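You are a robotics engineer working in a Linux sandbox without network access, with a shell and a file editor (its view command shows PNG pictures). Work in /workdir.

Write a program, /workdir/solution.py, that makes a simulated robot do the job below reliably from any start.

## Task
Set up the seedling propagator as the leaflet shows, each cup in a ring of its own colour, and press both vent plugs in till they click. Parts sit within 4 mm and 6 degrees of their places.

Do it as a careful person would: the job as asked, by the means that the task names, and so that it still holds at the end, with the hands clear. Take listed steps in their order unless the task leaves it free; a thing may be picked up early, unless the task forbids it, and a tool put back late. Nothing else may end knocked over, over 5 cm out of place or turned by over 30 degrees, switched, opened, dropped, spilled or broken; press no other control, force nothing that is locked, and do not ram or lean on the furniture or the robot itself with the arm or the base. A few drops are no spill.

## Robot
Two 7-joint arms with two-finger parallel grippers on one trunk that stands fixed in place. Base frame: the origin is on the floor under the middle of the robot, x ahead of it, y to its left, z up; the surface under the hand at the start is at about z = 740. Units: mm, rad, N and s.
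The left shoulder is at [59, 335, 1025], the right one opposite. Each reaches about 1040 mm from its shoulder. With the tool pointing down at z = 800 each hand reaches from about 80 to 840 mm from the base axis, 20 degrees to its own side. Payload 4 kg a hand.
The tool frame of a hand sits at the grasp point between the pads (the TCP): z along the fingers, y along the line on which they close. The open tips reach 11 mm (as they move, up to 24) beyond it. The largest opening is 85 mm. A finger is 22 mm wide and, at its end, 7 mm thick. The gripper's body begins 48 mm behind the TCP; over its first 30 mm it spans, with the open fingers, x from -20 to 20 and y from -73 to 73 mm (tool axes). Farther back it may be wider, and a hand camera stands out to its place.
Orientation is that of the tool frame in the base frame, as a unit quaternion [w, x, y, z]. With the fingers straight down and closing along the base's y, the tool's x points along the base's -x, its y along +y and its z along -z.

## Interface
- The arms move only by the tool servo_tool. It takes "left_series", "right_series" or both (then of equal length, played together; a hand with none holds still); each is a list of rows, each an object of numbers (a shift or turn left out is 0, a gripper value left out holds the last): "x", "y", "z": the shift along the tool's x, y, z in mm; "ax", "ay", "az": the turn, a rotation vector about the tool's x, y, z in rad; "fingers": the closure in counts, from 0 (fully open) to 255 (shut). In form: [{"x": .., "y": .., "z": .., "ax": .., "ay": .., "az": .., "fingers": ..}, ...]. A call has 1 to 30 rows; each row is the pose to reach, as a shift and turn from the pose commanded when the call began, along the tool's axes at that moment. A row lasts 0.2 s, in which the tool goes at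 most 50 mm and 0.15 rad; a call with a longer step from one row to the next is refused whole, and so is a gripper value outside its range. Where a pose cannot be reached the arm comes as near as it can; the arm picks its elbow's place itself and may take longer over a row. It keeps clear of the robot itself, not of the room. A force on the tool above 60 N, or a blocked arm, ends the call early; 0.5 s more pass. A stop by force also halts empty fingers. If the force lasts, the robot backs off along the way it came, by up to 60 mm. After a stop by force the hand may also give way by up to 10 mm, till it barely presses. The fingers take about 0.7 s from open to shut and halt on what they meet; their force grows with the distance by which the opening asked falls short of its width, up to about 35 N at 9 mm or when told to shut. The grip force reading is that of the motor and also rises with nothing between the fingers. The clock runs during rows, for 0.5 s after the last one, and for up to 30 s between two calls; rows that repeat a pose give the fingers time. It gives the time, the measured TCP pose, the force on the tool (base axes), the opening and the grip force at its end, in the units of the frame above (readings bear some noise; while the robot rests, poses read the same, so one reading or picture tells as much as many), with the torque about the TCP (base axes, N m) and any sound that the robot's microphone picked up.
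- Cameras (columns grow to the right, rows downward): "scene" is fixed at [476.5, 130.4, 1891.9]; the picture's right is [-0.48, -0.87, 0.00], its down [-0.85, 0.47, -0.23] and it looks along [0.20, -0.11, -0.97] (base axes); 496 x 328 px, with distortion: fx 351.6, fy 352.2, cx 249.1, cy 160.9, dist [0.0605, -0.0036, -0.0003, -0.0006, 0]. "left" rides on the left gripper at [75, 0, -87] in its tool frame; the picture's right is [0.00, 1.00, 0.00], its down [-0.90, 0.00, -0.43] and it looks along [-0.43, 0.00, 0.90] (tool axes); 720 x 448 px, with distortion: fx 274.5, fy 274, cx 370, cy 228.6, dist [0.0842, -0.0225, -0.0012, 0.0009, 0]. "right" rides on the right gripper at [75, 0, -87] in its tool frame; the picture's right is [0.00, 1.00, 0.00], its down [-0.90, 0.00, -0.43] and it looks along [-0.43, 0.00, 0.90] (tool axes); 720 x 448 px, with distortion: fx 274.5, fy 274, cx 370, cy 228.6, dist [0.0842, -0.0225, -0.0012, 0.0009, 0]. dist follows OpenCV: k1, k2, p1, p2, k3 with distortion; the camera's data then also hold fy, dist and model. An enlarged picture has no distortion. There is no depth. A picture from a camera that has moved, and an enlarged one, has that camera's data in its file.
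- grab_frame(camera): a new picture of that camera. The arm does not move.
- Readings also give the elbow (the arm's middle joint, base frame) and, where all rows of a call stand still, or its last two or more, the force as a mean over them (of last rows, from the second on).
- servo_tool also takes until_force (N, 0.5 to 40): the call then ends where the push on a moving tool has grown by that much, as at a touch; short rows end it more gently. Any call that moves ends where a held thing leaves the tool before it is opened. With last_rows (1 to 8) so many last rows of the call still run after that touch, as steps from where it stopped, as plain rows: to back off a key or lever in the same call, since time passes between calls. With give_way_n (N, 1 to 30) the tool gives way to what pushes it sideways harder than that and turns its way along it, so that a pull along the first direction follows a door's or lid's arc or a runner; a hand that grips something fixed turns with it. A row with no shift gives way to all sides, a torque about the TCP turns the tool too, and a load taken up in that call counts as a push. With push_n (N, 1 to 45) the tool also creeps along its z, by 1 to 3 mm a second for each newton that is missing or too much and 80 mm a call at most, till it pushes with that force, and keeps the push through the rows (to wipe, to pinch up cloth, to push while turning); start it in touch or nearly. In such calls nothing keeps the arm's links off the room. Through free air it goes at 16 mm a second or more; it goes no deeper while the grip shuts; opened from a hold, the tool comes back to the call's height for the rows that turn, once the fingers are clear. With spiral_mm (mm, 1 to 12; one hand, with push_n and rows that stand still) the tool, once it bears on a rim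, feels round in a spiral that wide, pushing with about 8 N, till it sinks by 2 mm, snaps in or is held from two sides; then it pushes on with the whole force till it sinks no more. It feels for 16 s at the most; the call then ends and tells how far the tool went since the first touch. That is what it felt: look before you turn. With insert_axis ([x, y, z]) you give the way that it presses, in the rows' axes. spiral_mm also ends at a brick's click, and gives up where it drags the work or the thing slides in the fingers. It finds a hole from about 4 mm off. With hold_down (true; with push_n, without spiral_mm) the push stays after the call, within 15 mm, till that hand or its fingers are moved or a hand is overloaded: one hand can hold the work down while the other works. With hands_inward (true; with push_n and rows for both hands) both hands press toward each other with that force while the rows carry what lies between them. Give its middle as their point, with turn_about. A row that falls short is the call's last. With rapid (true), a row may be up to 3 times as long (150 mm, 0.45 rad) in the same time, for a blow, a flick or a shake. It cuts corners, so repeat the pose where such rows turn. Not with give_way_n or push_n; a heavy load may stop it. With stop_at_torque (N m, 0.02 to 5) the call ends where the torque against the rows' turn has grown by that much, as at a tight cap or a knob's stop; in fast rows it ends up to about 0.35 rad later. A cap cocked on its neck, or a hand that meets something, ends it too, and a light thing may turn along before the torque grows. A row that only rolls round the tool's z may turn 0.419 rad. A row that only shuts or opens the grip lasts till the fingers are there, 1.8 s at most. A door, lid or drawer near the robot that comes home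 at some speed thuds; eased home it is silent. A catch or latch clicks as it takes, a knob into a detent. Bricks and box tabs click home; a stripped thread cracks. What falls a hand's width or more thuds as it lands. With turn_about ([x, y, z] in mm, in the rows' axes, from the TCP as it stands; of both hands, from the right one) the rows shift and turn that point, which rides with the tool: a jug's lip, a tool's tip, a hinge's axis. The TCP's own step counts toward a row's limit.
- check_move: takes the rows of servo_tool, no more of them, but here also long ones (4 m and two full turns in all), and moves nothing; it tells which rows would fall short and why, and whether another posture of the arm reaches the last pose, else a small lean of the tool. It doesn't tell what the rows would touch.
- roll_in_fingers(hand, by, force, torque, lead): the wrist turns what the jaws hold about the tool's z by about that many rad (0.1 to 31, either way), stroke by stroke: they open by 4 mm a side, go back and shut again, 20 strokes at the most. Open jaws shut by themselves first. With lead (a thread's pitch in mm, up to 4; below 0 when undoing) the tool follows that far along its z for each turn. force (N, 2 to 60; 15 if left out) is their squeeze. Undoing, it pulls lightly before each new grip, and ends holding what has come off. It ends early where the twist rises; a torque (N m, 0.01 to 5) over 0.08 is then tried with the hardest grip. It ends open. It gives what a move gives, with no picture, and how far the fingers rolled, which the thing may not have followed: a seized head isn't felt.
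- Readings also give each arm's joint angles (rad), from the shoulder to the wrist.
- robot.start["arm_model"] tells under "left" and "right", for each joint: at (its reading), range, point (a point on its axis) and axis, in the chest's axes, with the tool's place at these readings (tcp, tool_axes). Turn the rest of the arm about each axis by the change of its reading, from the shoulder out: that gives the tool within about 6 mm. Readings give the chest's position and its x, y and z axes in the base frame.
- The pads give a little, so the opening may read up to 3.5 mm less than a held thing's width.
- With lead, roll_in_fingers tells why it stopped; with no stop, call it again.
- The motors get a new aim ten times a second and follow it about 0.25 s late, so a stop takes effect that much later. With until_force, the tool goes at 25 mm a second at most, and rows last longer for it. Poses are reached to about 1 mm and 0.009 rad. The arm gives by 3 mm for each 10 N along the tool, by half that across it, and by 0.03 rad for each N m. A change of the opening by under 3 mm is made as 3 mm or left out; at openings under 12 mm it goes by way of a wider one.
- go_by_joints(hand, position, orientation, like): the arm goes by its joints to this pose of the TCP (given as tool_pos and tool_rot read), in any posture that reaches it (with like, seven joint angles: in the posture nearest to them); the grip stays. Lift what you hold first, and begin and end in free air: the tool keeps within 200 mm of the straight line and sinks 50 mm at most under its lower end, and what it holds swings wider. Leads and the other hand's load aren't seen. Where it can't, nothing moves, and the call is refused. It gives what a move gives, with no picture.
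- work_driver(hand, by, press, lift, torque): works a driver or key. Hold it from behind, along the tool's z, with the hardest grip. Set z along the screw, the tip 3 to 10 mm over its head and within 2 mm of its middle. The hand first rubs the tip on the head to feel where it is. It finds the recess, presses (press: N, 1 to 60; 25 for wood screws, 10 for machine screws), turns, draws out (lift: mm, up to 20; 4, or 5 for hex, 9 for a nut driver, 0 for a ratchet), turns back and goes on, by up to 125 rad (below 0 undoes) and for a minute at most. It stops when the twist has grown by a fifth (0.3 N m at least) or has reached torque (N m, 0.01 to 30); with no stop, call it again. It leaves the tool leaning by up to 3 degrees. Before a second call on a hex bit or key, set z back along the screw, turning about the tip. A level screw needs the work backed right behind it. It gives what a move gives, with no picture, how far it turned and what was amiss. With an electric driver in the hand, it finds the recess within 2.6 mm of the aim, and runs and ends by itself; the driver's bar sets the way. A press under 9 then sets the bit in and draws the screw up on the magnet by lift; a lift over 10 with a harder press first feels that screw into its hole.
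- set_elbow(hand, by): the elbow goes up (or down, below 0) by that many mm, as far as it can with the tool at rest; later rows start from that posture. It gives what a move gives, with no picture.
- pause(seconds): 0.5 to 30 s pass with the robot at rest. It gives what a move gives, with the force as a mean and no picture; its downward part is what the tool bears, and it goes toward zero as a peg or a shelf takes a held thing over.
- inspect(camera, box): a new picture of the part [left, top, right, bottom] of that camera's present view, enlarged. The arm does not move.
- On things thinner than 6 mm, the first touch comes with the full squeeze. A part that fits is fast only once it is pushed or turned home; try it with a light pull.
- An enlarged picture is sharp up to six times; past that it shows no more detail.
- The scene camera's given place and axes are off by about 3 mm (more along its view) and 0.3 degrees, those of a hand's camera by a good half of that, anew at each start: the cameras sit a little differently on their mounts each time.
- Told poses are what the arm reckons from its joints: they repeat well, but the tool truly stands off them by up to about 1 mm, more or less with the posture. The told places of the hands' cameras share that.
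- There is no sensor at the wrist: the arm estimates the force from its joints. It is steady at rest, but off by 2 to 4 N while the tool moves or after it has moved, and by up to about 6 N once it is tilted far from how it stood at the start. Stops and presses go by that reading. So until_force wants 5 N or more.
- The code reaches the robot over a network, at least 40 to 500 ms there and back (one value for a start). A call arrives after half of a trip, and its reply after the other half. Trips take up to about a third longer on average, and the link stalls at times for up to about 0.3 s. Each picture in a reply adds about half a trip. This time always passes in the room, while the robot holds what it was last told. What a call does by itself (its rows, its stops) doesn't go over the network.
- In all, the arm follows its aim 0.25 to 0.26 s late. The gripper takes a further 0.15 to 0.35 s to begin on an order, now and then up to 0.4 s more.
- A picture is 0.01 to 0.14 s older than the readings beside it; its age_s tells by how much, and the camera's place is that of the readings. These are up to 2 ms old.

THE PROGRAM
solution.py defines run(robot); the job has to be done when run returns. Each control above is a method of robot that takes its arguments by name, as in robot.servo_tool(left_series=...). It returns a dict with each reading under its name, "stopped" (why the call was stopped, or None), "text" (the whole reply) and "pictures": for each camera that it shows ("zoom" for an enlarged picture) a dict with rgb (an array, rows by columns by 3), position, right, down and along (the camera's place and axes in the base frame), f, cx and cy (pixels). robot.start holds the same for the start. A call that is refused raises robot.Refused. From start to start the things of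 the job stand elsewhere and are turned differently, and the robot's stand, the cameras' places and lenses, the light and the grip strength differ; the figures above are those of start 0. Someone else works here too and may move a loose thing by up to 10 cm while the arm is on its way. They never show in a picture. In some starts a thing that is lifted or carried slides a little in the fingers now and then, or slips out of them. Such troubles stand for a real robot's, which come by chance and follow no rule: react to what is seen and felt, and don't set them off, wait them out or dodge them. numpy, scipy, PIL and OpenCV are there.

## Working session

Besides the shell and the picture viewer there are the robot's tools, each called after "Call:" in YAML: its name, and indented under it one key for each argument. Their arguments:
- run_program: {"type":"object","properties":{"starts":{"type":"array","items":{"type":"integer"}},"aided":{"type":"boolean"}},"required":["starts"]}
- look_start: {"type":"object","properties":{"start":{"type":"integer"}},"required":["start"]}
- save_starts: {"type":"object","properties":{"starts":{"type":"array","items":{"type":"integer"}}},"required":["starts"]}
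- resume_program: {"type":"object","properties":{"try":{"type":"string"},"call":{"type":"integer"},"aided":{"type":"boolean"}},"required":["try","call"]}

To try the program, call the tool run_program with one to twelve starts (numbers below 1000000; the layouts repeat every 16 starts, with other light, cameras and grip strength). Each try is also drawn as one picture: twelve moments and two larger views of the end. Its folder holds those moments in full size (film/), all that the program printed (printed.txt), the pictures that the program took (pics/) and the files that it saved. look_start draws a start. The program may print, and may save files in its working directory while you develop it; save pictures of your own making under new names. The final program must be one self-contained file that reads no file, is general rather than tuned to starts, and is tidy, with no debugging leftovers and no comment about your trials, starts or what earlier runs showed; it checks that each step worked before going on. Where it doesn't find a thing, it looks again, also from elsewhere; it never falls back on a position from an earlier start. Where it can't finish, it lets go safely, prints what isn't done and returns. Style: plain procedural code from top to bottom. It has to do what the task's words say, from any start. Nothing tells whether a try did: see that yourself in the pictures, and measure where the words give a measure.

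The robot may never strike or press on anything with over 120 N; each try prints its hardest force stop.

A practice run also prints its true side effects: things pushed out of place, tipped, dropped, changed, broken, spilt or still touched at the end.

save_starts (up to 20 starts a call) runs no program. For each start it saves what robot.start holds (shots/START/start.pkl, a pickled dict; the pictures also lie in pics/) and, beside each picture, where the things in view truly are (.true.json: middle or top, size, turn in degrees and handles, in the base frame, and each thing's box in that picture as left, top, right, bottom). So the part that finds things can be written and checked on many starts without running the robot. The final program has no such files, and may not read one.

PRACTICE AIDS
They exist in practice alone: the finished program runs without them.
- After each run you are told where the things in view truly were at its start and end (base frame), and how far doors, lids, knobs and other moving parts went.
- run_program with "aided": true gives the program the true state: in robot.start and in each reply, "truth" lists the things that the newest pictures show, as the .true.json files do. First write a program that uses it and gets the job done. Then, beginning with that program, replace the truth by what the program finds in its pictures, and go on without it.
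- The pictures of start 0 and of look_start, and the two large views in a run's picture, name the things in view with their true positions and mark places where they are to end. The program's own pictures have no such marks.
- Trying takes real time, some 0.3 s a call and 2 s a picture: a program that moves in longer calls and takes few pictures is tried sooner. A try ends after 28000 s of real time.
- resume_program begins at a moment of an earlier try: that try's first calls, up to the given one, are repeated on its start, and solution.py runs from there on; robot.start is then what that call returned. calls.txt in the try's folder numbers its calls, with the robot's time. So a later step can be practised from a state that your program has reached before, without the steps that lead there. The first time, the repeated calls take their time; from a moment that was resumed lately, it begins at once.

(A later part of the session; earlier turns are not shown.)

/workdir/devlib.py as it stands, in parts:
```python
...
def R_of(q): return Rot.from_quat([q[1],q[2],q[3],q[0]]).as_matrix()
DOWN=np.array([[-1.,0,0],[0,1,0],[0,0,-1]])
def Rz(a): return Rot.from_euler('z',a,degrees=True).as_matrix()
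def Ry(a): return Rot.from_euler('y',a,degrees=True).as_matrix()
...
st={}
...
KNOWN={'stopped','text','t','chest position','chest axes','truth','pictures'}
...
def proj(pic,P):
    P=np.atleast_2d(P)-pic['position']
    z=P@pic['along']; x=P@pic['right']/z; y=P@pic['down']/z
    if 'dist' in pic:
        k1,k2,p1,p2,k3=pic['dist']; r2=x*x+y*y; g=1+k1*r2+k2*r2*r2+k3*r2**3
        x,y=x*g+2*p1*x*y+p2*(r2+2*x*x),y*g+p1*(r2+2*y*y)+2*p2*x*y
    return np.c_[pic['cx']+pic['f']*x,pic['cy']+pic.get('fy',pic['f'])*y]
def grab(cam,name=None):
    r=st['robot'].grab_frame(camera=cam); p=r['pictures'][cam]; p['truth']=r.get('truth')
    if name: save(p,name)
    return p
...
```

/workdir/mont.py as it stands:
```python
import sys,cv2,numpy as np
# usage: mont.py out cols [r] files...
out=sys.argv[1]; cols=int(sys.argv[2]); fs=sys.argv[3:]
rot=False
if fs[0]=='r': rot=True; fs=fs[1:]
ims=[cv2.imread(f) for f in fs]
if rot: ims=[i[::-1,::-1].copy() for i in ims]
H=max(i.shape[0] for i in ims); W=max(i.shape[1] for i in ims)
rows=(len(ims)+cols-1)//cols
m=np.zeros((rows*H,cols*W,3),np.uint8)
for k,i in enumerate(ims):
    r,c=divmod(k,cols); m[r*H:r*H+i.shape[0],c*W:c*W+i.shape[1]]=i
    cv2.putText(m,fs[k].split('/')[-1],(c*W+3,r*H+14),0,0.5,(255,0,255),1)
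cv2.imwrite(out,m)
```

View /workdir/pics/m0.png

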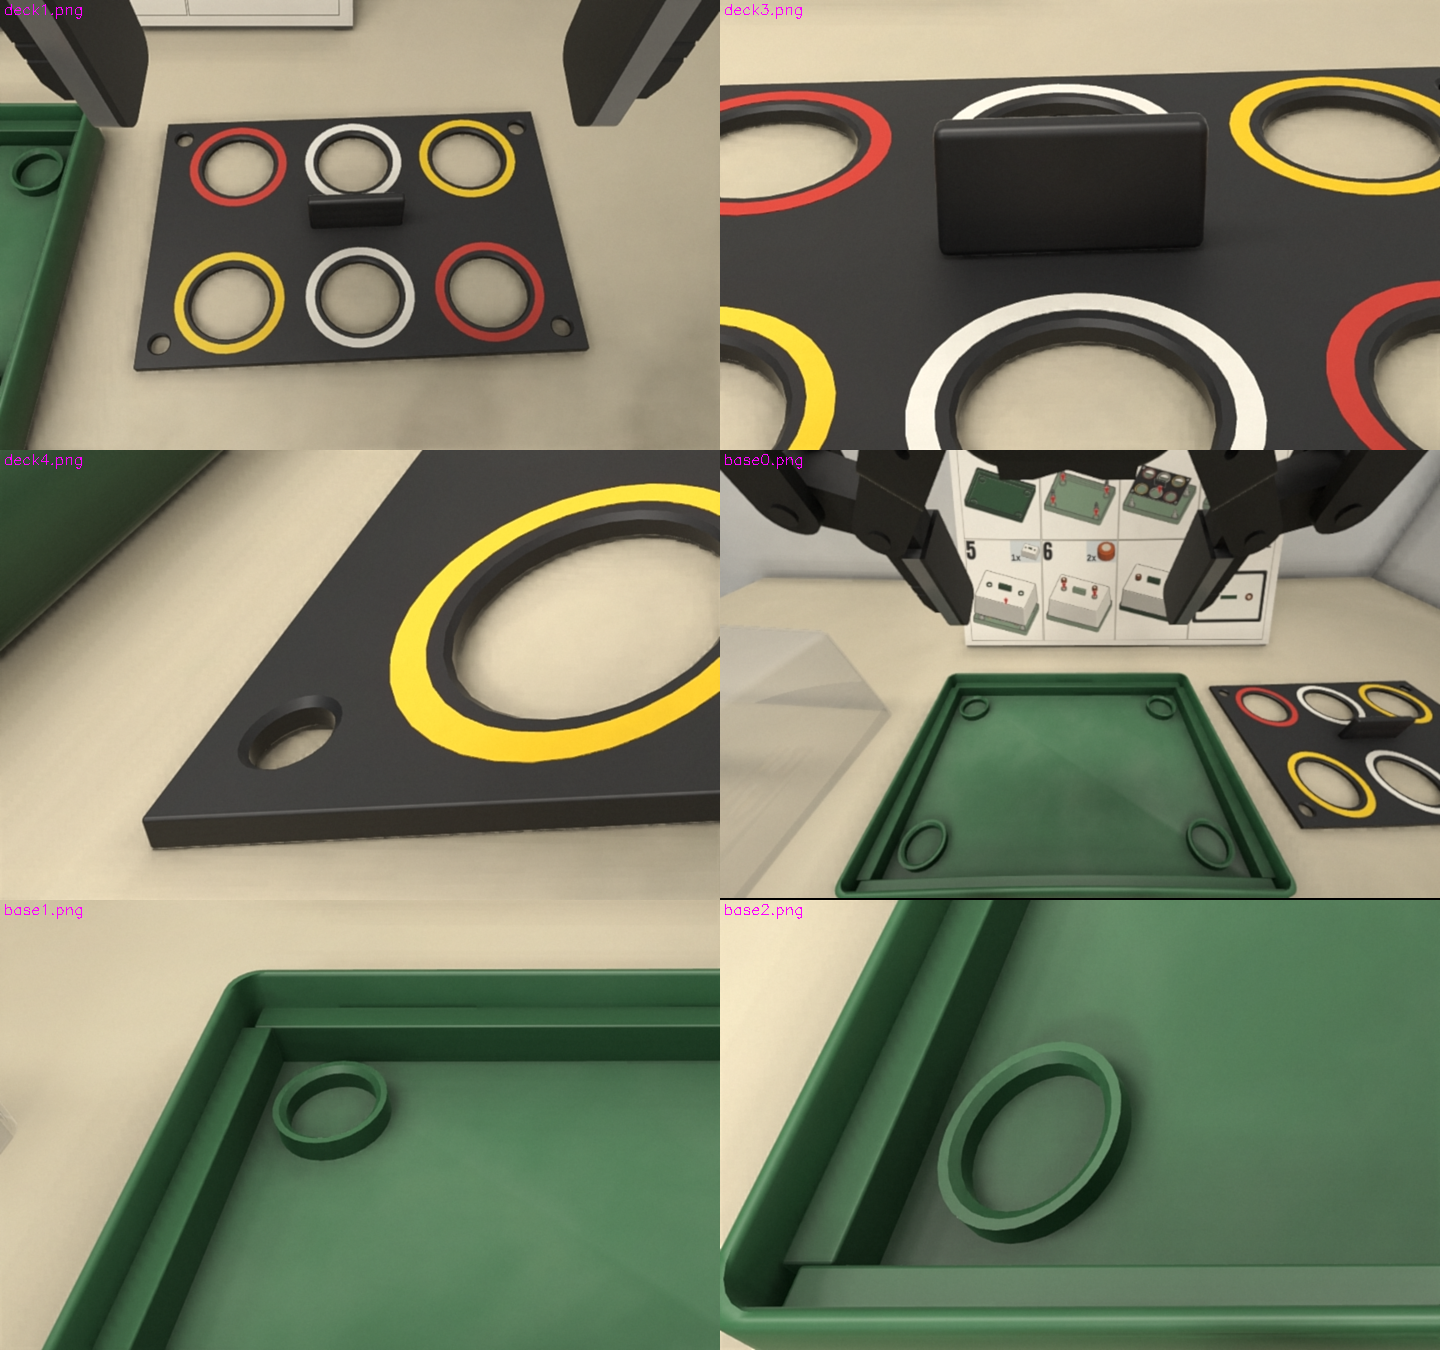

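View /workdir/pics/m1.png

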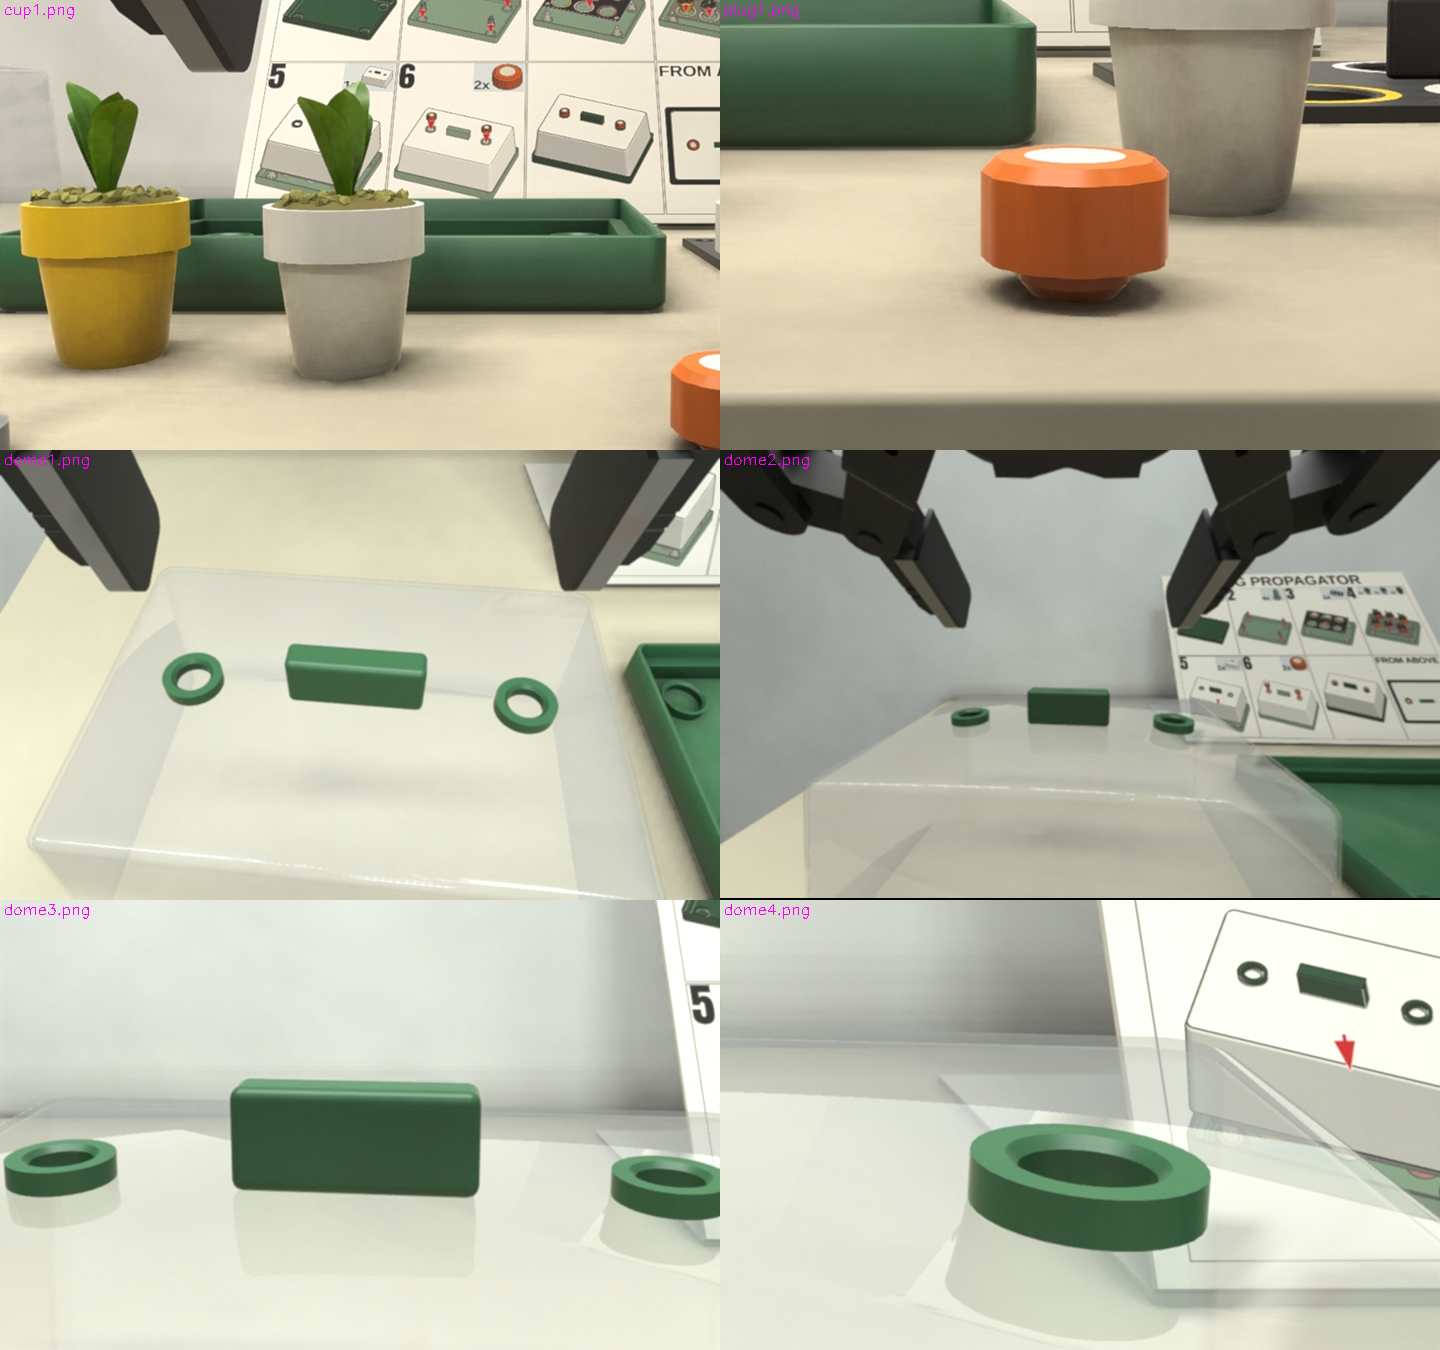

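```bash
cd /workdir; cat > meas.py <<'E'
import pickle,numpy as np,cv2
from devlib import proj
np.set_printoptions(precision=1,suppress=True)
def L(f): return pickle.load(open(f+'.pkl','rb'))
def ray(p,u,v,rot=True):
    H,W=p['rgb'].shape[:2]
    if rot: u,v=W-1-u,H-1-v
    if 'dist' in p:
        K=np.array([[p['f'],0,p['cx']],[0,p['fy'],p['cy']],[0,0,1]])
        x,y=cv2.undistortPoints(np.array([[[u,v]]],float),K,np.array(p['dist'],float))[0,0]
    else: x,y=(u-p['cx'])/p['f'],(v-p['cy'])/p['f']
    d=p['along']+x*p['right']+y*p['down']
    return d/np.linalg.norm(d)
def onz(p,u,v,z,rot=True):
    d=ray(p,u,v,rot); return p['position']+d*(z-p['position'][2])/d[2]
def onvert(p,u,v,xy,rot=True):
    "intersection with vertical plane through xy facing camera; returns (lateral offset, z)"
    d=ray(p,u,v,rot); n=np.r_[np.array(xy)-p['position'][:2],0]; n/=np.linalg.norm(n)
    P=p['position']+d*((np.r_[xy,0]-p['position'])@n)/(d@n)
    return np.array([(P-np.r_[xy,0])@np.array([-n[1],n[0],0]),P[2]-740])
def tri(*obs):
    A=np.zeros((3,3));b=np.zeros(3)
    for p,u,v in obs:
        d=ray(p,u,v);M=np.eye(3)-np.outer(d,d);A+=M;b+=M@p['position']
    return np.linalg.solve(A,b)
def loc(P,c,yaw):
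    a=np.radians(yaw);d=np.array(P[:2])-c
    return np.array([d[0]*np.cos(a)+d[1]*np.sin(a),-d[0]*np.sin(a)+d[1]*np.cos(a),P[2]-740])
E
python3 - <<'E'
from meas import *
D='runs/005_start0/'
d1,d3,d4=L(D+'deck1'),L(D+'deck3'),L(D+'deck4')
print(d1['rgb'].shape)
c=np.array([803,-324.])
print('deck corners',[loc(onz(d1,u,v,744),c,-87) for u,v in [(169,124),(530,111),(589,348),(135,368)]])
print('holes',[loc(onz(d1,u,v,744),c,-87) for u,v in [(184,140),(516,127),(562,326),(159,344)]])
print('rings',[loc(onz(d1,u,v,744),c,-87) for u,v in [(238,166),(353,162),(467,158),(229,302),(360,297),(490,291)]])
print('ring w',[loc(onz(d1,u,v,744),c,-87) for u,v in [(305,298),(314,298),(321,298),(399,296),(406,296),(415,296)]])
print('ring w',[loc(onz(d3,u-720,v,744),c,-87) for u,v in [(905,420),(935,420),(950,420),(1222,415),(1237,415),(1267,415)]])
print('thick',onvert(d4,143,818-450,onz(d4,152,848-450,740)[:2]))
print('hole',[loc(onz(d4,u,v-450,744),c,-87) for u,v in [(238,750),(342,712),(275,703),(300,762)]])
print('handle top',loc(tri((d1,310,197),(d3,940-720,122)),c,-87),loc(tri((d1,403,194),(d3,1203-720,116)),c,-87))
print('handle foot',loc(onz(d3,940-720,254,744),c,-87),loc(onz(d3,1203-720,247,744),c,-87))
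b0,b1,b2=L(D+'base0'),L(D+'base1'),L(D+'base2')
c=np.array([773,-45.])
for z in (748,750,752):
  print('sock',z,[loc(onz(b0,u-720,v-450,z),c,-90) for u,v in [(974,706),(1161,706),(922,843),(1210,842)]])
print('rim',[loc(onz(b0,u-720,v-450,770),c,-90) for u,v in [(1060,673),(890,781),(1243,781),(1060,893)]])
print('sock1',[loc(onz(b1,u,v-900,750),c,-90) for u,v in [(273,1110),(279,1109),(286,1108),(376,1097),(382,1096),(387,1096)]])
print('sock h',onvert(b1,325,1144-900,onz(b1,325,1160-900,743)[:2]))
cu=L(D+'cup1'); xy=[605,-71]
print('cup',[onvert(cu,u,v,xy) for u,v in [(263,205),(424,205),(263,252),(424,252),(277,262),(411,262),(291,362),(401,362),(305,87),(298,98),(370,110),(343,190)]])
pl=L(D+'plug1'); xy=[541,-169]
print('plug',[onvert(pl,u-720,v,xy) for u,v in [(1024,155),(1125,155),(995,157),(1155,157),(980,173),(1169,173),(981,258),(1168,258),(1016,272),(1132,272),(1033,290),(1117,290)]])
lg=L('runs/004_start0/d1'); xy=[555,201]
print('leg',[onvert(lg,u-720,v-450,xy) for u,v in [(1016,578),(1041,573),(1011,593),(1056,585),(1003,633),(1085,617),(1021,750),(1136,728),(1028,778),(1139,750)]])
m1,m3,m4=L(D+'dome1'),L(D+'dome3'),L(D+'dome4')
c=np.array([763,273.])
print('vents',loc(tri((m1,193,674-450),(m3,60,1153-900)),c,-96),loc(tri((m1,527,701-450),(m3,671,1170-900)),c,-96))
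print('handle',loc(tri((m1,286,656-450),(m3,231,1094-900)),c,-96),loc(tri((m1,426,665-450),(m3,481,1098-900)),c,-96),loc(tri((m1,290,700-450),(m3,234,1188-900)),c,-96),loc(tri((m1,421,709-450),(m3,477,1196-900)),c,-96))
print('handle back',[loc(onz(m1,u,v-450,871),c,-96) for u,v in [(356,648),(356,662)]])
xy=tri((m1,527,701-450),(m3,671,1170-900))[:2]
print('vent',[onvert(m4,u-720,v-900,xy) for u,v in [(969,1156),(1210,1172),(1005,1153),(1173,1165),(1018,1170),(1161,1178),(968,1205),(1207,1220)]])
E
```

```text
(450, 720, 3)
deck corners [array([-109.2,   74.4,    4. ]), array([108. ,  73.6,   4. ]), array([107.8, -75.1,   4. ]), array([-109.9,  -73.9,    4. ])]
holes [array([-99.2,  61.9,   4. ]), array([97.3, 61.8,  4. ]), array([ 97.3, -63.3,   4. ]), array([-99.8, -62.6,   4. ])]
rings [array([-66.6,  41.5,   4. ]), array([-0.9, 41. ,  4. ]), array([64.9, 40.6,  4. ]), array([-67.2, -42.3,   4. ]), array([ -1.3, -42.9,   4. ]), array([ 64.8, -42.9,   4. ])]
ring w [array([-29., -42.,   4.]), array([-24.5, -42.3,   4. ]), array([-21. , -42.4,   4. ]), array([ 18.4, -43.3,   4. ]), array([ 22. , -43.5,   4. ]), array([ 26.5, -43.7,   4. ])]
ring w [array([-28.9, -41.6,   4. ]), array([-24.3, -41.9,   4. ]), array([-22., -42.,   4.]), array([ 19.4, -43.4,   4. ]), array([ 21.7, -43.5,   4. ]), array([ 26.3, -43.8,   4. ])]
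thick [-0.1  4.7]
hole [array([-105.7,  -63.4,    4. ]), array([-95.5, -58.2,   4. ]), array([-105.2,  -56.1,    4. ]), array([-96.9, -65.7,   4. ])]
handle top [-24.4   0.   32.4] [22.5 -0.5 32.4]
handle foot [-26.   1.   4.] [23.8  0.4  4. ]
sock 748 [array([-99.7,  63.6,   8. ]), array([98.9, 63.3,  8. ]), array([-100.2,  -62.3,    8. ]), array([ 98.6, -62.1,   8. ])]
sock 750 [array([-98.7,  61.7,  10. ]), array([98. , 61.5, 10. ]), array([-99.2, -63. ,  10. ]), array([ 97.8, -62.8,  10. ])]
sock 752 [array([-97.8,  59.9,  12. ]), array([97.1, 59.7, 12. ]), array([-98.3, -63.6,  12. ]), array([ 96.9, -63.5,  12. ])]
rim [array([-8.8, 91.6, 30. ]), array([-129.9,  -29.3,   30. ]), array([128.7, -29.8,  30. ]), array([ -3.9, -95. ,  30. ])]
sock1 [array([-113.6,   59.6,   10. ]), array([-112.1,   60. ,   10. ]), array([-110.4,   60.3,   10. ]), array([-87.7,  64.2,  10. ]), array([-86.2,  64.6,  10. ]), array([-84.9,  64.6,  10. ])]
sock h [-1.2  8.6]
cup [array([23.3, 47.7]), array([-21.5,  46.8]), array([23.7, 34.4]), array([-21.3,  33. ]), array([20. , 31.5]), array([-17.5,  30.1]), array([16.9,  2.4]), array([-14.2,   0.4]), array([11.3, 80.7]), array([13.2, 77.6]), array([-6.4, 74.4]), array([ 1.5, 51.6])]
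plug [array([ 7.9, 19.1]), array([-6. , 19.3]), array([11.9, 18.8]), array([-10.1,  19.1]), array([14. , 16.5]), array([-12. ,  16.9]), array([13.8,  4.5]), array([-12. ,   5.1]), array([8.9, 2.6]), array([-7.1,  3. ]), array([6.5, 0.1]), array([-5.1,  0.5])]
leg [array([ 3.8, 44.5]), array([-0.6, 44.4]), array([ 5.4, 41.7]), array([-2.5, 41.2]), array([ 8.9, 33.8]), array([-5.9, 33. ]), array([12.7,  6.6]), array([-9.6,  4.1]), array([13.2, -0.6]), array([-9.1, -1.6])]
vents [-75.5  -1.1 110.7] [ 75.   -0.8 111.4]
handle [-31.    0.2 126.9] [ 29.7   1.4 127.2] [-29.5  -6.9 105.3] [ 29.4  -5.3 104.9]
handle back [array([ -0.6,   4.5, 131. ]), array([  0.2,  -3.4, 131. ])]
vent [array([ 14. , 109.1]), array([-13.1, 110.6]), array([  9.8, 110. ]), array([ -9.1, 111. ]), array([  8.2, 108.1]), array([ -7.9, 109.2]), array([ 13.8, 102.8]), array([-13.1, 104.8])]
```

```bash
cd /workdir; cat devlib.py > solution.py; cat >> solution.py <<'E'
import time
def ori(az,tilt): return Rz(az)@Ry(-tilt)@np.diag([1.,-1,-1])
cmd={}
def rows_to(h,poses,fingers=None):
    p0,R0=cmd[h]; rows=[]
    for p,R in poses:
        d=R0.T@(np.array(p)-p0); rv=Rot.from_matrix(R0.T@R).as_rotvec()
        rows.append(dict(zip(['x','y','z','ax','ay','az'],map(float,np.r_[d,rv]))))
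        if fingers is not None: rows[-1]['fingers']=fingers
    return rows
def go(h,p,R,hold=0,fingers=None,**kw):
    p0,R0=cmd[h]; p=np.array(p,float); rv=Rot.from_matrix(R0.T@R).as_rotvec()
    n=int(max(1,np.ceil(np.linalg.norm(p-p0)/40),np.ceil(np.linalg.norm(rv)/0.14)))
    poses=[(p0+(p-p0)*(i+1)/n,R0@Rot.from_rotvec(rv*(i+1)/n).as_matrix()) for i in range(n)]+[(p,R)]*hold
    r=st['robot'].servo_tool(**{h+'_series':rows_to(h,poses,fingers)},**kw); cmd[h]=(p,R); st['r']=r
    rep(h,r); return r
def rep(h,r):
    p,R=cmd[h]
    print('t',r['t'],h,p.round(1),'err',(np.array(r[h+'_tool_pos'])-p).round(1),np.degrees(Rot.from_matrix(R_of(r[h+'_tool_rot'])@R.T).as_rotvec()).round(2),'w',r[h+'_gripper_width'],'F',r[h+'_ft_force'],'q',r[h+'_joint angles'],'elb',r[h+'_elbow'],r['stopped'],[ (k,r[k]) for k in r if k not in KNOWN and not k.startswith('left_') and not k.startswith('right_') and 'allow' not in k])
def run(robot):
    st['r']=r=robot.start; st['robot']=robot
    for h in ('left','right'): cmd[h]=(np.array(r[h+'_tool_pos']),R_of(r[h+'_tool_rot']))
    t0=time.time()
    for h,s in (('left',1),('right',-1)):
        go(h,[500,s*330,1020],DOWN)
        r=robot.check_move(**{h+'_series':[{'az':-3.14*s}]}); print({k:v for k,v in r.items() if k!='truth'})
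        r=robot.check_move(**{h+'_series':[{'az':3.14*s}]}); print({k:v for k,v in r.items() if k!='truth'})
        go(h,[500,s*330,1020],Rz(s*90)@DOWN)
        go(h,[500,s*330,1020],ori(0,0))
        go(h,[600,s*330,1020],ori(0,25))
        rep(h,robot.pause(seconds=0.5)); rep(h,robot.pause(seconds=1))
        grab(h,h+'0')
    go('right',[450,-450,1020],ori(0,20))
    go('left',[773,-45,1000],ori(-25,40),hold=2)
    grab('left','l1')
    go('left',[835,54,830],ori(-20,30),hold=2)
    rep('left',robot.pause(seconds=1))
    grab('left','l2')
    go('left',[835,54,825],ori(-20,30),hold=0)
    go('left',[836,54,825],ori(-20,30),hold=0)
    go('left',[836,55,825],ori(-20,30),hold=0)
    for f in (50,100,150,200,230,255,200,190,100,0):
        go('left',[836,55,825],ori(-20,30),fingers=f)
        if f in (100,200,255): grab('left','f%d'%f)
    go('left',[835,-144,830],ori(-30,42),hold=2)
    go('left',[773,-45,900],ori(0,40),hold=2)
    go('left',[763,273,950],ori(0,40),hold=2)
    go('left',[1026,402,950],ori(0,58),hold=2)
    go('left',[700,402,950],ori(60,30),hold=2)
    go('left',[600,300,950],ori(-70,30),hold=2)
    print('real',time.time()-t0)
E
```

```text
(no output)
```

Call:
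run_program:
  starts: [0]

```text
start 0: the program ran to its end; ended at 87 s after 48 calls; force stops 0; side effects: none; picture: runs/006_start0/film.png
truly, at the start (base frame, mm): deck leg middle [535.0, -5.0, 762.0], turned -88.0 degrees; deck leg middle [555.0, 201.0, 762.0], turned -133.0 degrees; deck leg middle [564.0, 299.0, 762.0], turned -104.0 degrees; deck leg middle [572.0, 421.0, 762.0], turned -180.0 degrees; cup deck middle [803.0, -324.0, 756.0], turned -87.0 degrees; red seedling cup middle [597.0, -274.0, 782.0], turned -106.0 degrees; white seedling cup middle [605.0, -71.0, 782.0], turned -7.0 degrees; yellow seedling cup middle [654.0, -455.0, 782.0], turned -37.0 degrees; yellow seedling cup middle [616.0, 3.0, 782.0], turned 62.0 degrees; white seedling cup middle [608.0, -201.0, 782.0], turned 110.0 degrees; red seedling cup middle [647.0, -350.0, 782.0], turned 90.0 degrees; clear dome middle [763.0, 273.0, 805.0], turned -96.0 degrees; vent plug middle [541.0, -169.0, 749.0], turned 12.0 degrees; vent plug middle [570.0, 104.0, 749.0], turned 96.0 degrees; propagator base middle [773.0, -45.0, 755.0], turned -90.0 degrees
truly, at the end (base frame, mm): deck leg middle [535.0, -5.0, 762.0], turned -88.0 degrees; deck leg middle [555.0, 201.0, 762.0], turned -133.0 degrees; deck leg middle [564.0, 299.0, 762.0], turned -104.0 degrees; cup deck middle [803.0, -324.0, 756.0], turned -87.0 degrees; red seedling cup middle [597.0, -274.0, 782.0], turned -106.0 degrees; white seedling cup middle [605.0, -71.0, 782.0], turned -7.0 degrees; yellow seedling cup middle [654.0, -455.0, 782.0], turned -37.0 degrees; yellow seedling cup middle [616.0, 3.0, 782.0], turned 62.0 degrees; white seedling cup middle [608.0, -201.0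, 782.0], turned 110.0 degrees; red seedling cup middle [647.0, -350.0, 782.0], turned 90.0 degrees; clear dome middle [763.0, 273.0, 805.0], turned -96.0 degrees; vent plug middle [541.0, -169.0, 749.0], turned 12.0 degrees; vent plug middle [570.0, 104.0, 749.0], turned 96.0 degrees; propagator base middle [773.0, -45.0, 755.0], turned -90.0 degrees
 1.117, -0.157, 0.85, 0.208, 0.658, -0.096] elb [424.0, 229.9, 1210.0] None []
t 54.6 left [836.  55. 825.] err [-0.4 -0.5  0.3] [ 0.04 -0.25  0.11] w 18.5 F [0.0, 1.3, -0.8] q [0.283, 1.117, -0.157, 0.85, 0.208, 0.658, -0.096] elb [424.0, 229.9, 1210.0] None []
t 56.9 left [836.  55. 825.] err [-0.4 -0.5  0.3] [ 0.04 -0.25  0.11] w 8.8 F [-0.2, 1.4, -0.5] q [0.283, 1.117, -0.157, 0.85, 0.208, 0.658, -0.096] elb [424.0, 229.9, 1210.0] None []
t 58.3 left [836.  55. 825.] err [-0.4 -0.5  0.3] [ 0.04 -0.25  0.11] w 0.0 F [-0.1, 1.4, -0.7] q [0.283, 1.117, -0.159, 0.85, 0.208, 0.658, -0.096] elb [424.0, 229.9, 1210.0] None []
t 60.8 left [836.  55. 825.] err [-0.4 -0.5  0.3] [ 0.04 -0.25  0.11] w 18.1 F [0.0, 1.1, -0.7] q [0.283, 1.117, -0.159, 0.85, 0.208, 0.658, -0.096] elb [424.0, 229.9, 1210.0] None []
t 63.2 left [836.  55. 825.] err [-0.4 -0.5  0.3] [ 0.04 -0.25  0.11] w 22.1 F [0.0, 1.2, -0.6] q [0.283, 1.117, -0.159, 0.85, 0.208, 0.658, -0.096] elb [424.0, 229.9, 1210.0] None []
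t 65.0 left [836.  55. 825.] err [-0.4 -0.5  0.3] [ 0.04 -0.25  0.11] w 52.1 F [0.0, 1.6, -0.6] q [0.283, 1.117, -0.157, 0.85, 0.208, 0.658, -0.096] elb [424.0, 229.9, 1210.0] None []
t 67.7 left [836.  55. 825.] err [-0.4 -0.5  0.3] [ 0.04 -0.25  0.11] w 84.8 F [-0.1, 1.4, -0.7] q [0.283, 1.117, -0.159, 0.85, 0.208, 0.658, -0.096] elb [424.0, 229.9, 1210.0] None []
t 70.0 left [ 835. -144.  830.] err [-0.1 -0.3  0. ] [-0.05 -0.07  0.32] w 84.8 F [2.7, 1.6, -1.0] q [0.524, 1.269, -0.127, 0.604, 0.232, 0.543, -0.15] elb [410.0, 134.1, 1151.0] None []
t 72.2 left [773. -45. 900.] err [-0.2 -0.1  0.2] [-0.04 -0.13  0.11] w 84.8 F [-0.1, 1.8, -2.4] q [0.766, 0.981, 0.328, 1.016, 0.237, 0.609, -0.819] elb [316.9, 90.9, 1257.0] None []
t 75.3 left [763. 273. 950.] err [ 0.1  0.2 -0.1] [-0.04 -0.13  0.11] w 84.8 F [0.2, 3.0, -0.3] q [0.115, 0.63, 0.009, 1.545, 0.241, 0.279, -0.321] elb [307.0, 306.9, 1365.1] None []
t 78.4 left [1026.  402.  950.] err [-0.4  0.5  0. ] [-0.21  0.2   0.14] w 84.8 F [0.7, 3.4, -1.5] q [-0.166, 1.251, -0.298, 0.485, 0.234, 0.417, 0.058] elb [452.9, 400.9, 1159.1] None []
t 81.6 left [700. 402. 950.] err [-0.7  0.2 -0.1] [-0.11  0.1  -0.02] w 84.8 F [0.6, -0.3, -1.5] q [0.431, 0.771, 0.63, 1.274, 0.031, 0.929, -1.07] elb [332.0, 212.9, 1323.9] None []
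t 86.5 left [600. 300. 950.] err [-0.7  0.3  0. ] [-0.05 -0.01 -0.18] w 84.8 F [0.5, 1.4, -0.7] q [-0.698, 0.723, -0.806, 1.508, -0.005, 0.932, 1.3] elb [266.1, 512.1, 1343.0] None []
real 54.38939094543457
```

```bash
cd /workdir; cat runs/006_start0/printed.txt | head -22
```

```text
t 2.3 left [ 500.  330. 1020.] err [-0.1 -1.5 -0.5] [0. 0. 0.] w 85.3 F [-1.3, 0.5, -0.2] q [-0.543, 0.459, -0.827, 1.511, 0.342, 1.323, 2.822] elb [211.9, 429.8, 1404.0] None []
{'stopped': None, 'text': 'every row is in reach', 'every row is in reach': '', 'pictures': {}}
{'stopped': None, 'text': 'left hand would fall short: row 1 (row 1: joint 6, 7 at its end (1 is at the shoulder); short by 2.0 mm and 2.147 rad; another posture of the arm reaches the last pose)', 'left hand would fall short': 'row 1 (row 1: joint 6, 7 at its end (1 is at the shoulder); short by 2.0 mm and 2.147 rad; another posture of the arm reaches the last pose)', 'pictures': {}}
t 7.5 left [ 500.  330. 1020.] err [-0.4  0.3  0.2] [-0.16  0.   -0.08] w 85.3 F [0.2, -1.8, -1.5] q [-0.323, 0.377, -0.456, 1.518, 0.168, 1.286, 1.419] elb [202.2, 384.0, 1417.0] None []
t 10.9 left [ 500.  330. 1020.] err [-0.3  0.1 -0.5] [-0.11  0.23  0.34] w 85.3 F [-0.6, -0.1, -1.4] q [-0.094, 0.346, -0.126, 1.525, 0.044, 1.276, -0.044] elb [201.0, 348.9, 1421.1] None []
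t 12.7 left [ 600.  330. 1020.] err [-0.7 -0.8  0.4] [0.2  0.18 0.16] w 85.3 F [-0.1, 1.6, -1.0] q [-0.091, 0.297, -0.12, 1.689, 0.068, 0.723, -0.058] elb [182.1, 346.9, 1426.9] None []
t 14.2 left [ 600.  330. 1020.] err [-0.7 -0.3  0.3] [0.22 0.04 0.05] w 85.3 F [0.1, 1.6, -1.0] q [-0.091, 0.297, -0.119, 1.693, 0.068, 0.719, -0.059] elb [180.9, 345.9, 1426.9] None []
t 16.2 left [ 600.  330. 1020.] err [-0.7 -0.3  0.2] [0.22 0.04 0.05] w 85.3 F [0.2, 1.4, -1.0] q [-0.091, 0.297, -0.119, 1.693, 0.068, 0.719, -0.059] elb [180.9, 345.9, 1426.9] None []
t 18.6 right [ 500. -330. 1020.] err [-0.5  0.1  0.3] [ 0.23 -0.23  0.  ] w 85.3 F [-1.3, 2.2, 0.2] q [-0.667, 0.543, -1.073, 1.51, 0.48, 1.37, 2.702] elb [222.0, -468.1, 1387.9] None []
{'stopped': None, 'text': 'every row is in reach', 'every row is in reach': '', 'pictures': {}}
{'stopped': None, 'text': 'right hand would fall short: row 1 (row 1: joint 6, 7 at its end (1 is at the shoulder); short by 2.0 mm and 2.147 rad; another posture of the arm reaches the last pose)', 'right hand would fall short': 'row 1 (row 1: joint 6, 7 at its end (1 is at the shoulder); short by 2.0 mm and 2.147 rad; another posture of the arm reaches the last pose)', 'pictures': {}}
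t 22.9 right [ 500. -330. 1020.] err [ 0.3  0.  -0.1] [-0.    0.32 -0.16] w 85.3 F [-2.2, 0.7, 0.9] q [-0.443, 0.419, -0.653, 1.508, 0.258, 1.307, 1.328] elb [208.1, -408.0, 1411.2] None []
t 26.3 right [ 500. -330. 1020.] err [-0.6  0.2  0.2] [ 0.23  0.11 -0.11] w 85.3 F [0.7, 0.5, 0.7] q [-0.211, 0.356, -0.293, 1.522, 0.101, 1.279, -0.096] elb [201.0, -366.1, 1420.0] None []
t 28.2 right [ 600. -330. 1020.] err [-0.7  0.  -0.5] [ 0.14  0.04 -0.09] w 85.3 F [-0.6, -0.2, -4.1] q [-0.243, 0.314, -0.318, 1.686, 0.171, 0.726, -0.143] elb [182.9, -366.2, 1426.1] None []
t 29.6 right [ 600. -330. 1020.] err [-0.2  0.2  0.1] [ 0.14 -0.07 -0.09] w 85.3 F [-0.2, -1.2, -2.8] q [-0.243, 0.312, -0.318, 1.688, 0.171, 0.723, -0.143] elb [182.1, -365.8, 1425.9] None []
t 31.6 right [ 600. -330. 1020.] err [-0.2  0.2  0. ] [ 0.14 -0.07 -0.09] w 85.3 F [-0.1, -1.1, -2.6] q [-0.243, 0.312, -0.318, 1.688, 0.171, 0.723, -0.143] elb [182.1, -365.8, 1425.9] None []
t 34.4 right [ 450. -450. 1020.] err [-0.1 -0.3  0.3] [ 0.23 -0.15  0.04] w 85.3 F [-1.4, -0.4, -2.4] q [-0.672, 0.068, -0.279, 1.946, -0.161, 0.813, 0.487] elb [77.0, -351.2, 1444.9] None []
t 38.0 left [ 773.  -45. 1000.] err [-0.1  0.3 -0.1] [-0.23  0.18  0.08] w 85.3 F [-0.2, 1.8, -1.2] q [0.431, 0.81, -0.147, 1.021, 0.243, 0.627, -0.209] elb [338.9, 208.1, 1315.2] None []
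t 41.2 left [835.  54. 830.] err [-0.4 -0.1 -0.6] [ 0.04 -0.25  0.11] w 85.3 F [-0.3, 0.9, -0.9] q [0.284, 1.11, -0.159, 0.85, 0.208, 0.665, -0.098] elb [422.9, 230.0, 1213.0] None []
t 43.2 left [835.  54. 830.] err [-0.4 -0.1 -0.3] [ 0.04 -0.25  0.11] w 85.3 F [-0.3, 0.7, -0.8] q [0.284, 1.11, -0.159, 0.85, 0.208, 0.665, -0.098] elb [422.9, 230.0, 1213.0] None []
t 45.0 left [835.  54. 825.] err [-0.1 -0.3  0.1] [ 0.04 -0.25  0.11] w 85.3 F [0.6, 0.3, 0.0] q [0.284, 1.117, -0.157, 0.85, 0.209, 0.658, -0.099] elb [424.0, 229.0, 1210.1] None []
t 46.3 left [836.  54. 825.] err [0.4 0.5 0. ] [ 0.04 -0.25  0.11] w 85.3 F [0.2, 1.6, -0.2] q [0.283, 1.121, -0.159, 0.843, 0.208, 0.663, -0.096] elb [424.9, 230.1, 1209.0] None []
```

```bash
cd /workdir; D=runs/006_start0; grep -o "w [0-9.]*" $D/printed.txt | tail -17 | tr '\n' ' '; python3 mont.py pics/m0.png 2 $D/left0.png $D/right0.png $D/l1.png $D/l2.png $D/f100.png $D/f200.png
```

```text
w 85.3 w 68.5 w 52.5 w 35.3 w 18.5 w 8.8 w 0.0 w 18.1 w 22.1 w 52.1 w 84.8 w 84.8 w 84.8 w 84.8 w 84.8 w 84.8 w 84.8 
```

View /workdir/pics/m0.png

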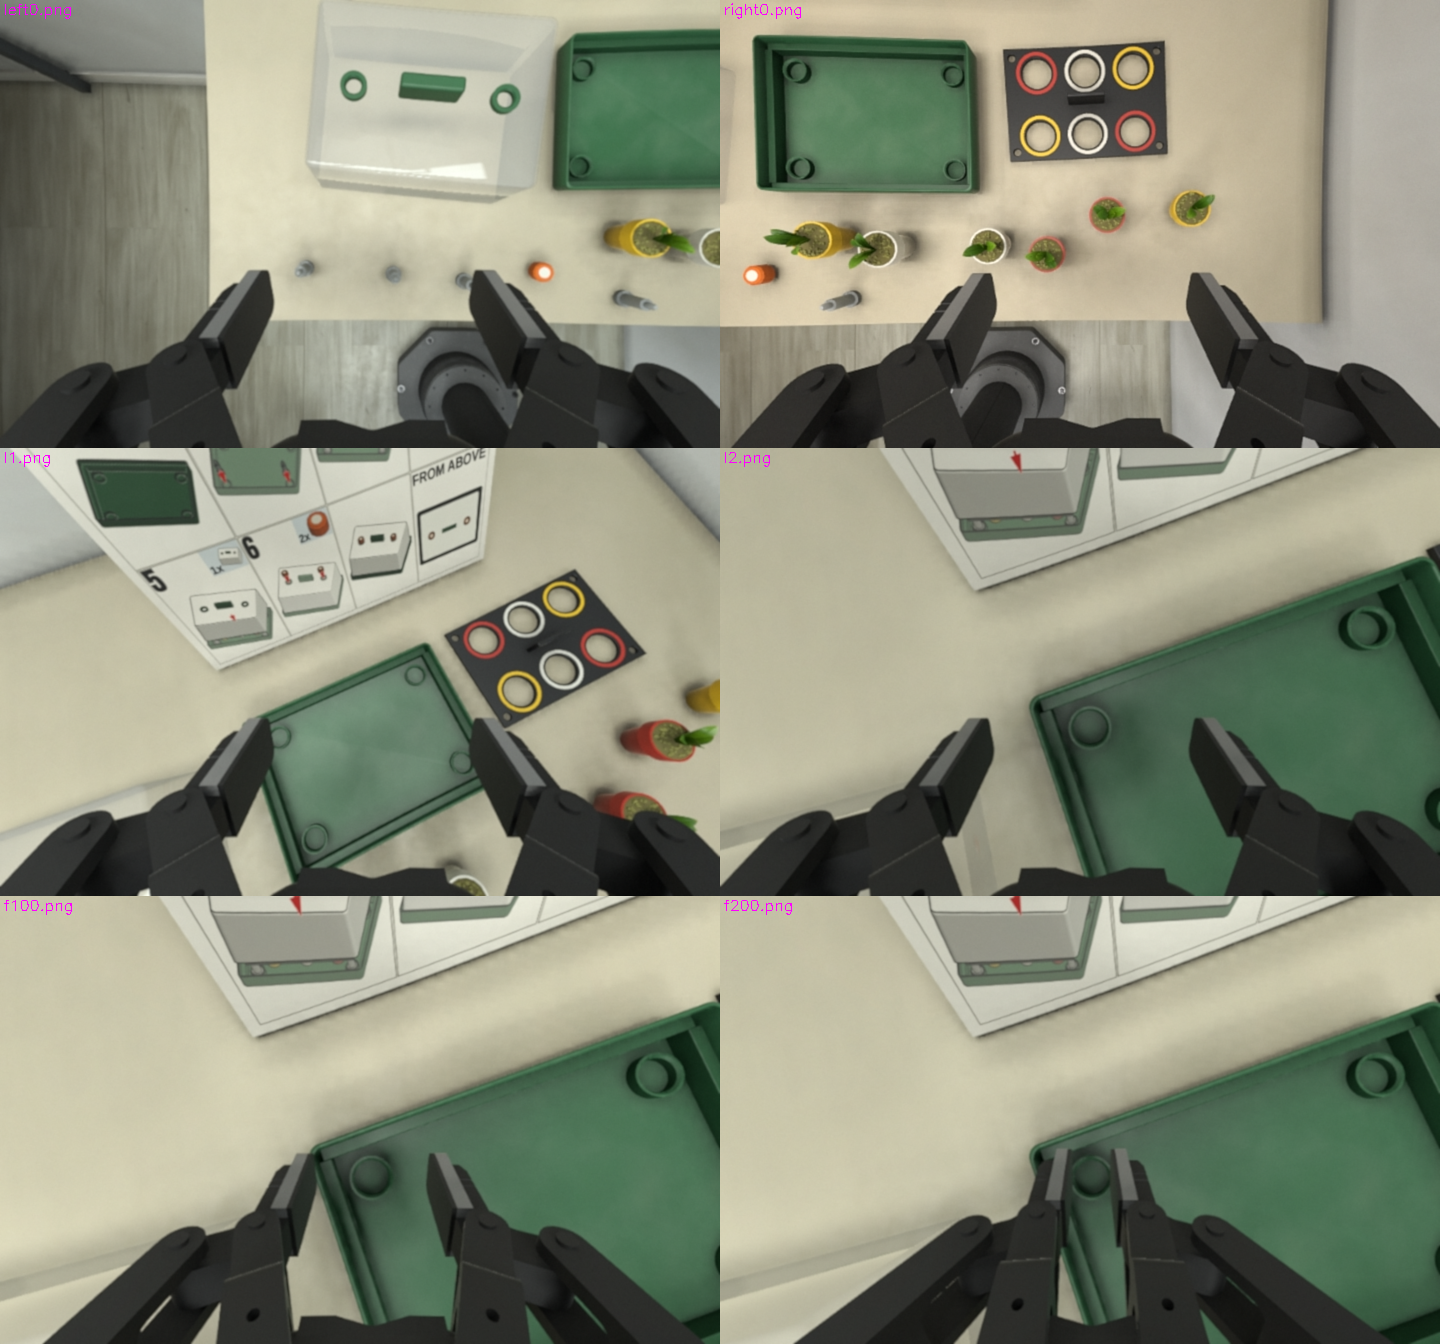

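View /workdir/runs/006_start0/film.png

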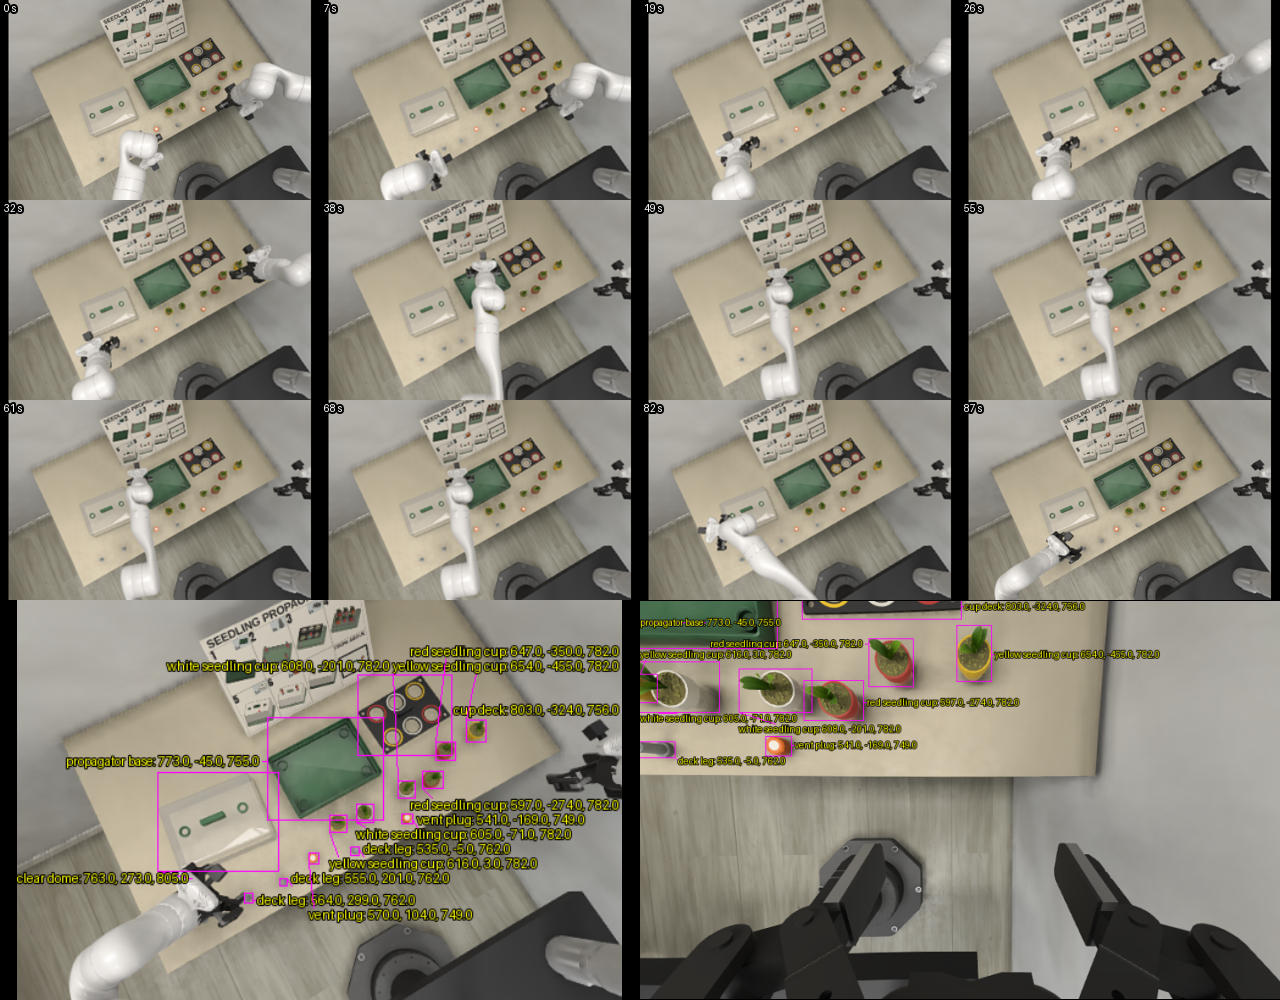

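```bash
cd /workdir; python3 - <<'E'
from meas import *
D='runs/006_start0/'
l0,r0,l1,l2=[L(D+n) for n in ('left0','right0','l1','l2')]
F=False
print('table left',onz(l0,208,300,740,F),onz(l0,205,50,740,F),'front',onz(l0,350,320,740,F),'right',onz(r0,1321-720,315,740,F),onz(r0,1328-720,20,740,F))
print('wall floor',onz(r0,1171-720,360,0,F),onz(l0,626,350,0,F))
print('leaflet foot',onz(l1,220,669-448,740,F),onz(l1,486,558-448,740,F),onz(l2,980-720,590-448,740,F))
a0,a1=L('runs/004_start0/a0'),L('runs/004_start0/a1')
print('leaflet top-left',tri((a0,287,69),(a1,991-720,211)),'bottom-left',tri((a0,292,226),(a1,963-720,408)),'top right',onz(a1,1218-720,210,tri((a0,287,69),(a1,991-720,211))[2]))
print('table back',onz(a0,200,168,740))
D='runs/005_start0/'
b0,b1,b2=L(D+'base0'),L(D+'base1'),L(D+'base2')
c=np.array([773,-45.])
print('floor corner',loc(onz(b1,283,1062-900,743),c,-90), 'ledge',onvert(b1,270,1028-900,onz(b1,283,1062-900,743)[:2]))
for z in (758,760):
  print(z,[loc(onz(b2,u-720,v-900,z),c,-90) for u,v in [(834,1262),(785,1262),(1000,1265),(1000,1306)]])
print('rim',[loc(onz(b2,u-720,v-900,770),c,-90) for u,v in [(1000,1310),(1000,1322),(1000,1335)]])
E
python3 - <<'E'
# base place in every layout, from the scene picture
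import pickle,cv2,numpy as np
from meas import *
for s in range(16):
    st=pickle.load(open(f'/workdir/shots/{s}/start.pkl','rb')); p=st['pictures']['scene']
    X,Y=np.meshgrid(np.arange(600,1000,4.),np.arange(-350,300,4.),indexing='ij')
    uv=proj(p,np.c_[X.ravel(),Y.ravel(),np.full(X.size,760)]).astype(np.float32).reshape(*X.shape,2)
    im=cv2.remap(p['rgb'],uv[...,0],uv[...,1],cv2.INTER_LINEAR).astype(float)
    g=(im[...,1]>1.2*im[...,0]).astype(np.float32)
    b=cv2.boxFilter(g,-1,(65,47)); i,j=np.unravel_index(b.argmax(),b.shape)
    print(s,X[i,j],Y[i,j],round(b.max(),2),end=' | ')
E
```

```text
table left [526.  556.2 740. ] [867.6 554.9 740. ] front [496.4 358.9 740. ] right [ 509.3 -641.1  740. ] [ 901.8 -642.1  740. ]
wall floor [  89.  -653.9    0. ] [ 147.5 -662.6    0. ]
leaflet foot [958.2  96.4 740. ] [ 957.8 -329.8  740. ] [958.7  96.  740. ]
leaflet top-left [1107.3   99.9 1003.9] bottom-left [963.6 102.7 734.4] top right [1130.6 -336.1 1003.9]
table back [1195.3  389.7  740. ]
floor corner [-119.9   84.1    3. ] ledge [ 0.3 16.3]
758 [array([-118.8,  -83.3,   18. ]), array([-126.3,  -83.2,   18. ]), array([-93.3, -83.7,  18. ]), array([-91.2, -88.8,  18. ])]
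760 [array([-117.7,  -83.8,   20. ]), array([-125.1,  -83.8,   20. ]), array([-92.4, -84.2,  20. ]), array([-90.3, -89.3,  20. ])]
rim [array([-85.7, -92. ,  30. ]), array([-85.1, -93.4,  30. ]), array([-84.5, -94.9,  30. ])]
0 780.0 -50.0 0.98 | 1 772.0 -38.0 0.97 | 2 776.0 2.0 0.93 | 3 776.0 -6.0 1.0 | 4 824.0 -98.0 1.0 | 5 768.0 -46.0 1.0 | 6 760.0 -162.0 0.6 | 7 824.0 -110.0 1.0 | 8 780.0 -94.0 0.92 | 9 836.0 -6.0 1.0 | 10 780.0 50.0 1.0 | 11 780.0 -86.0 0.71 | 12 784.0 -150.0 1.0 | 13 828.0 42.0 1.0 | 14 776.0 -90.0 0.49 | 15 780.0 -58.0 1.0 | 
```

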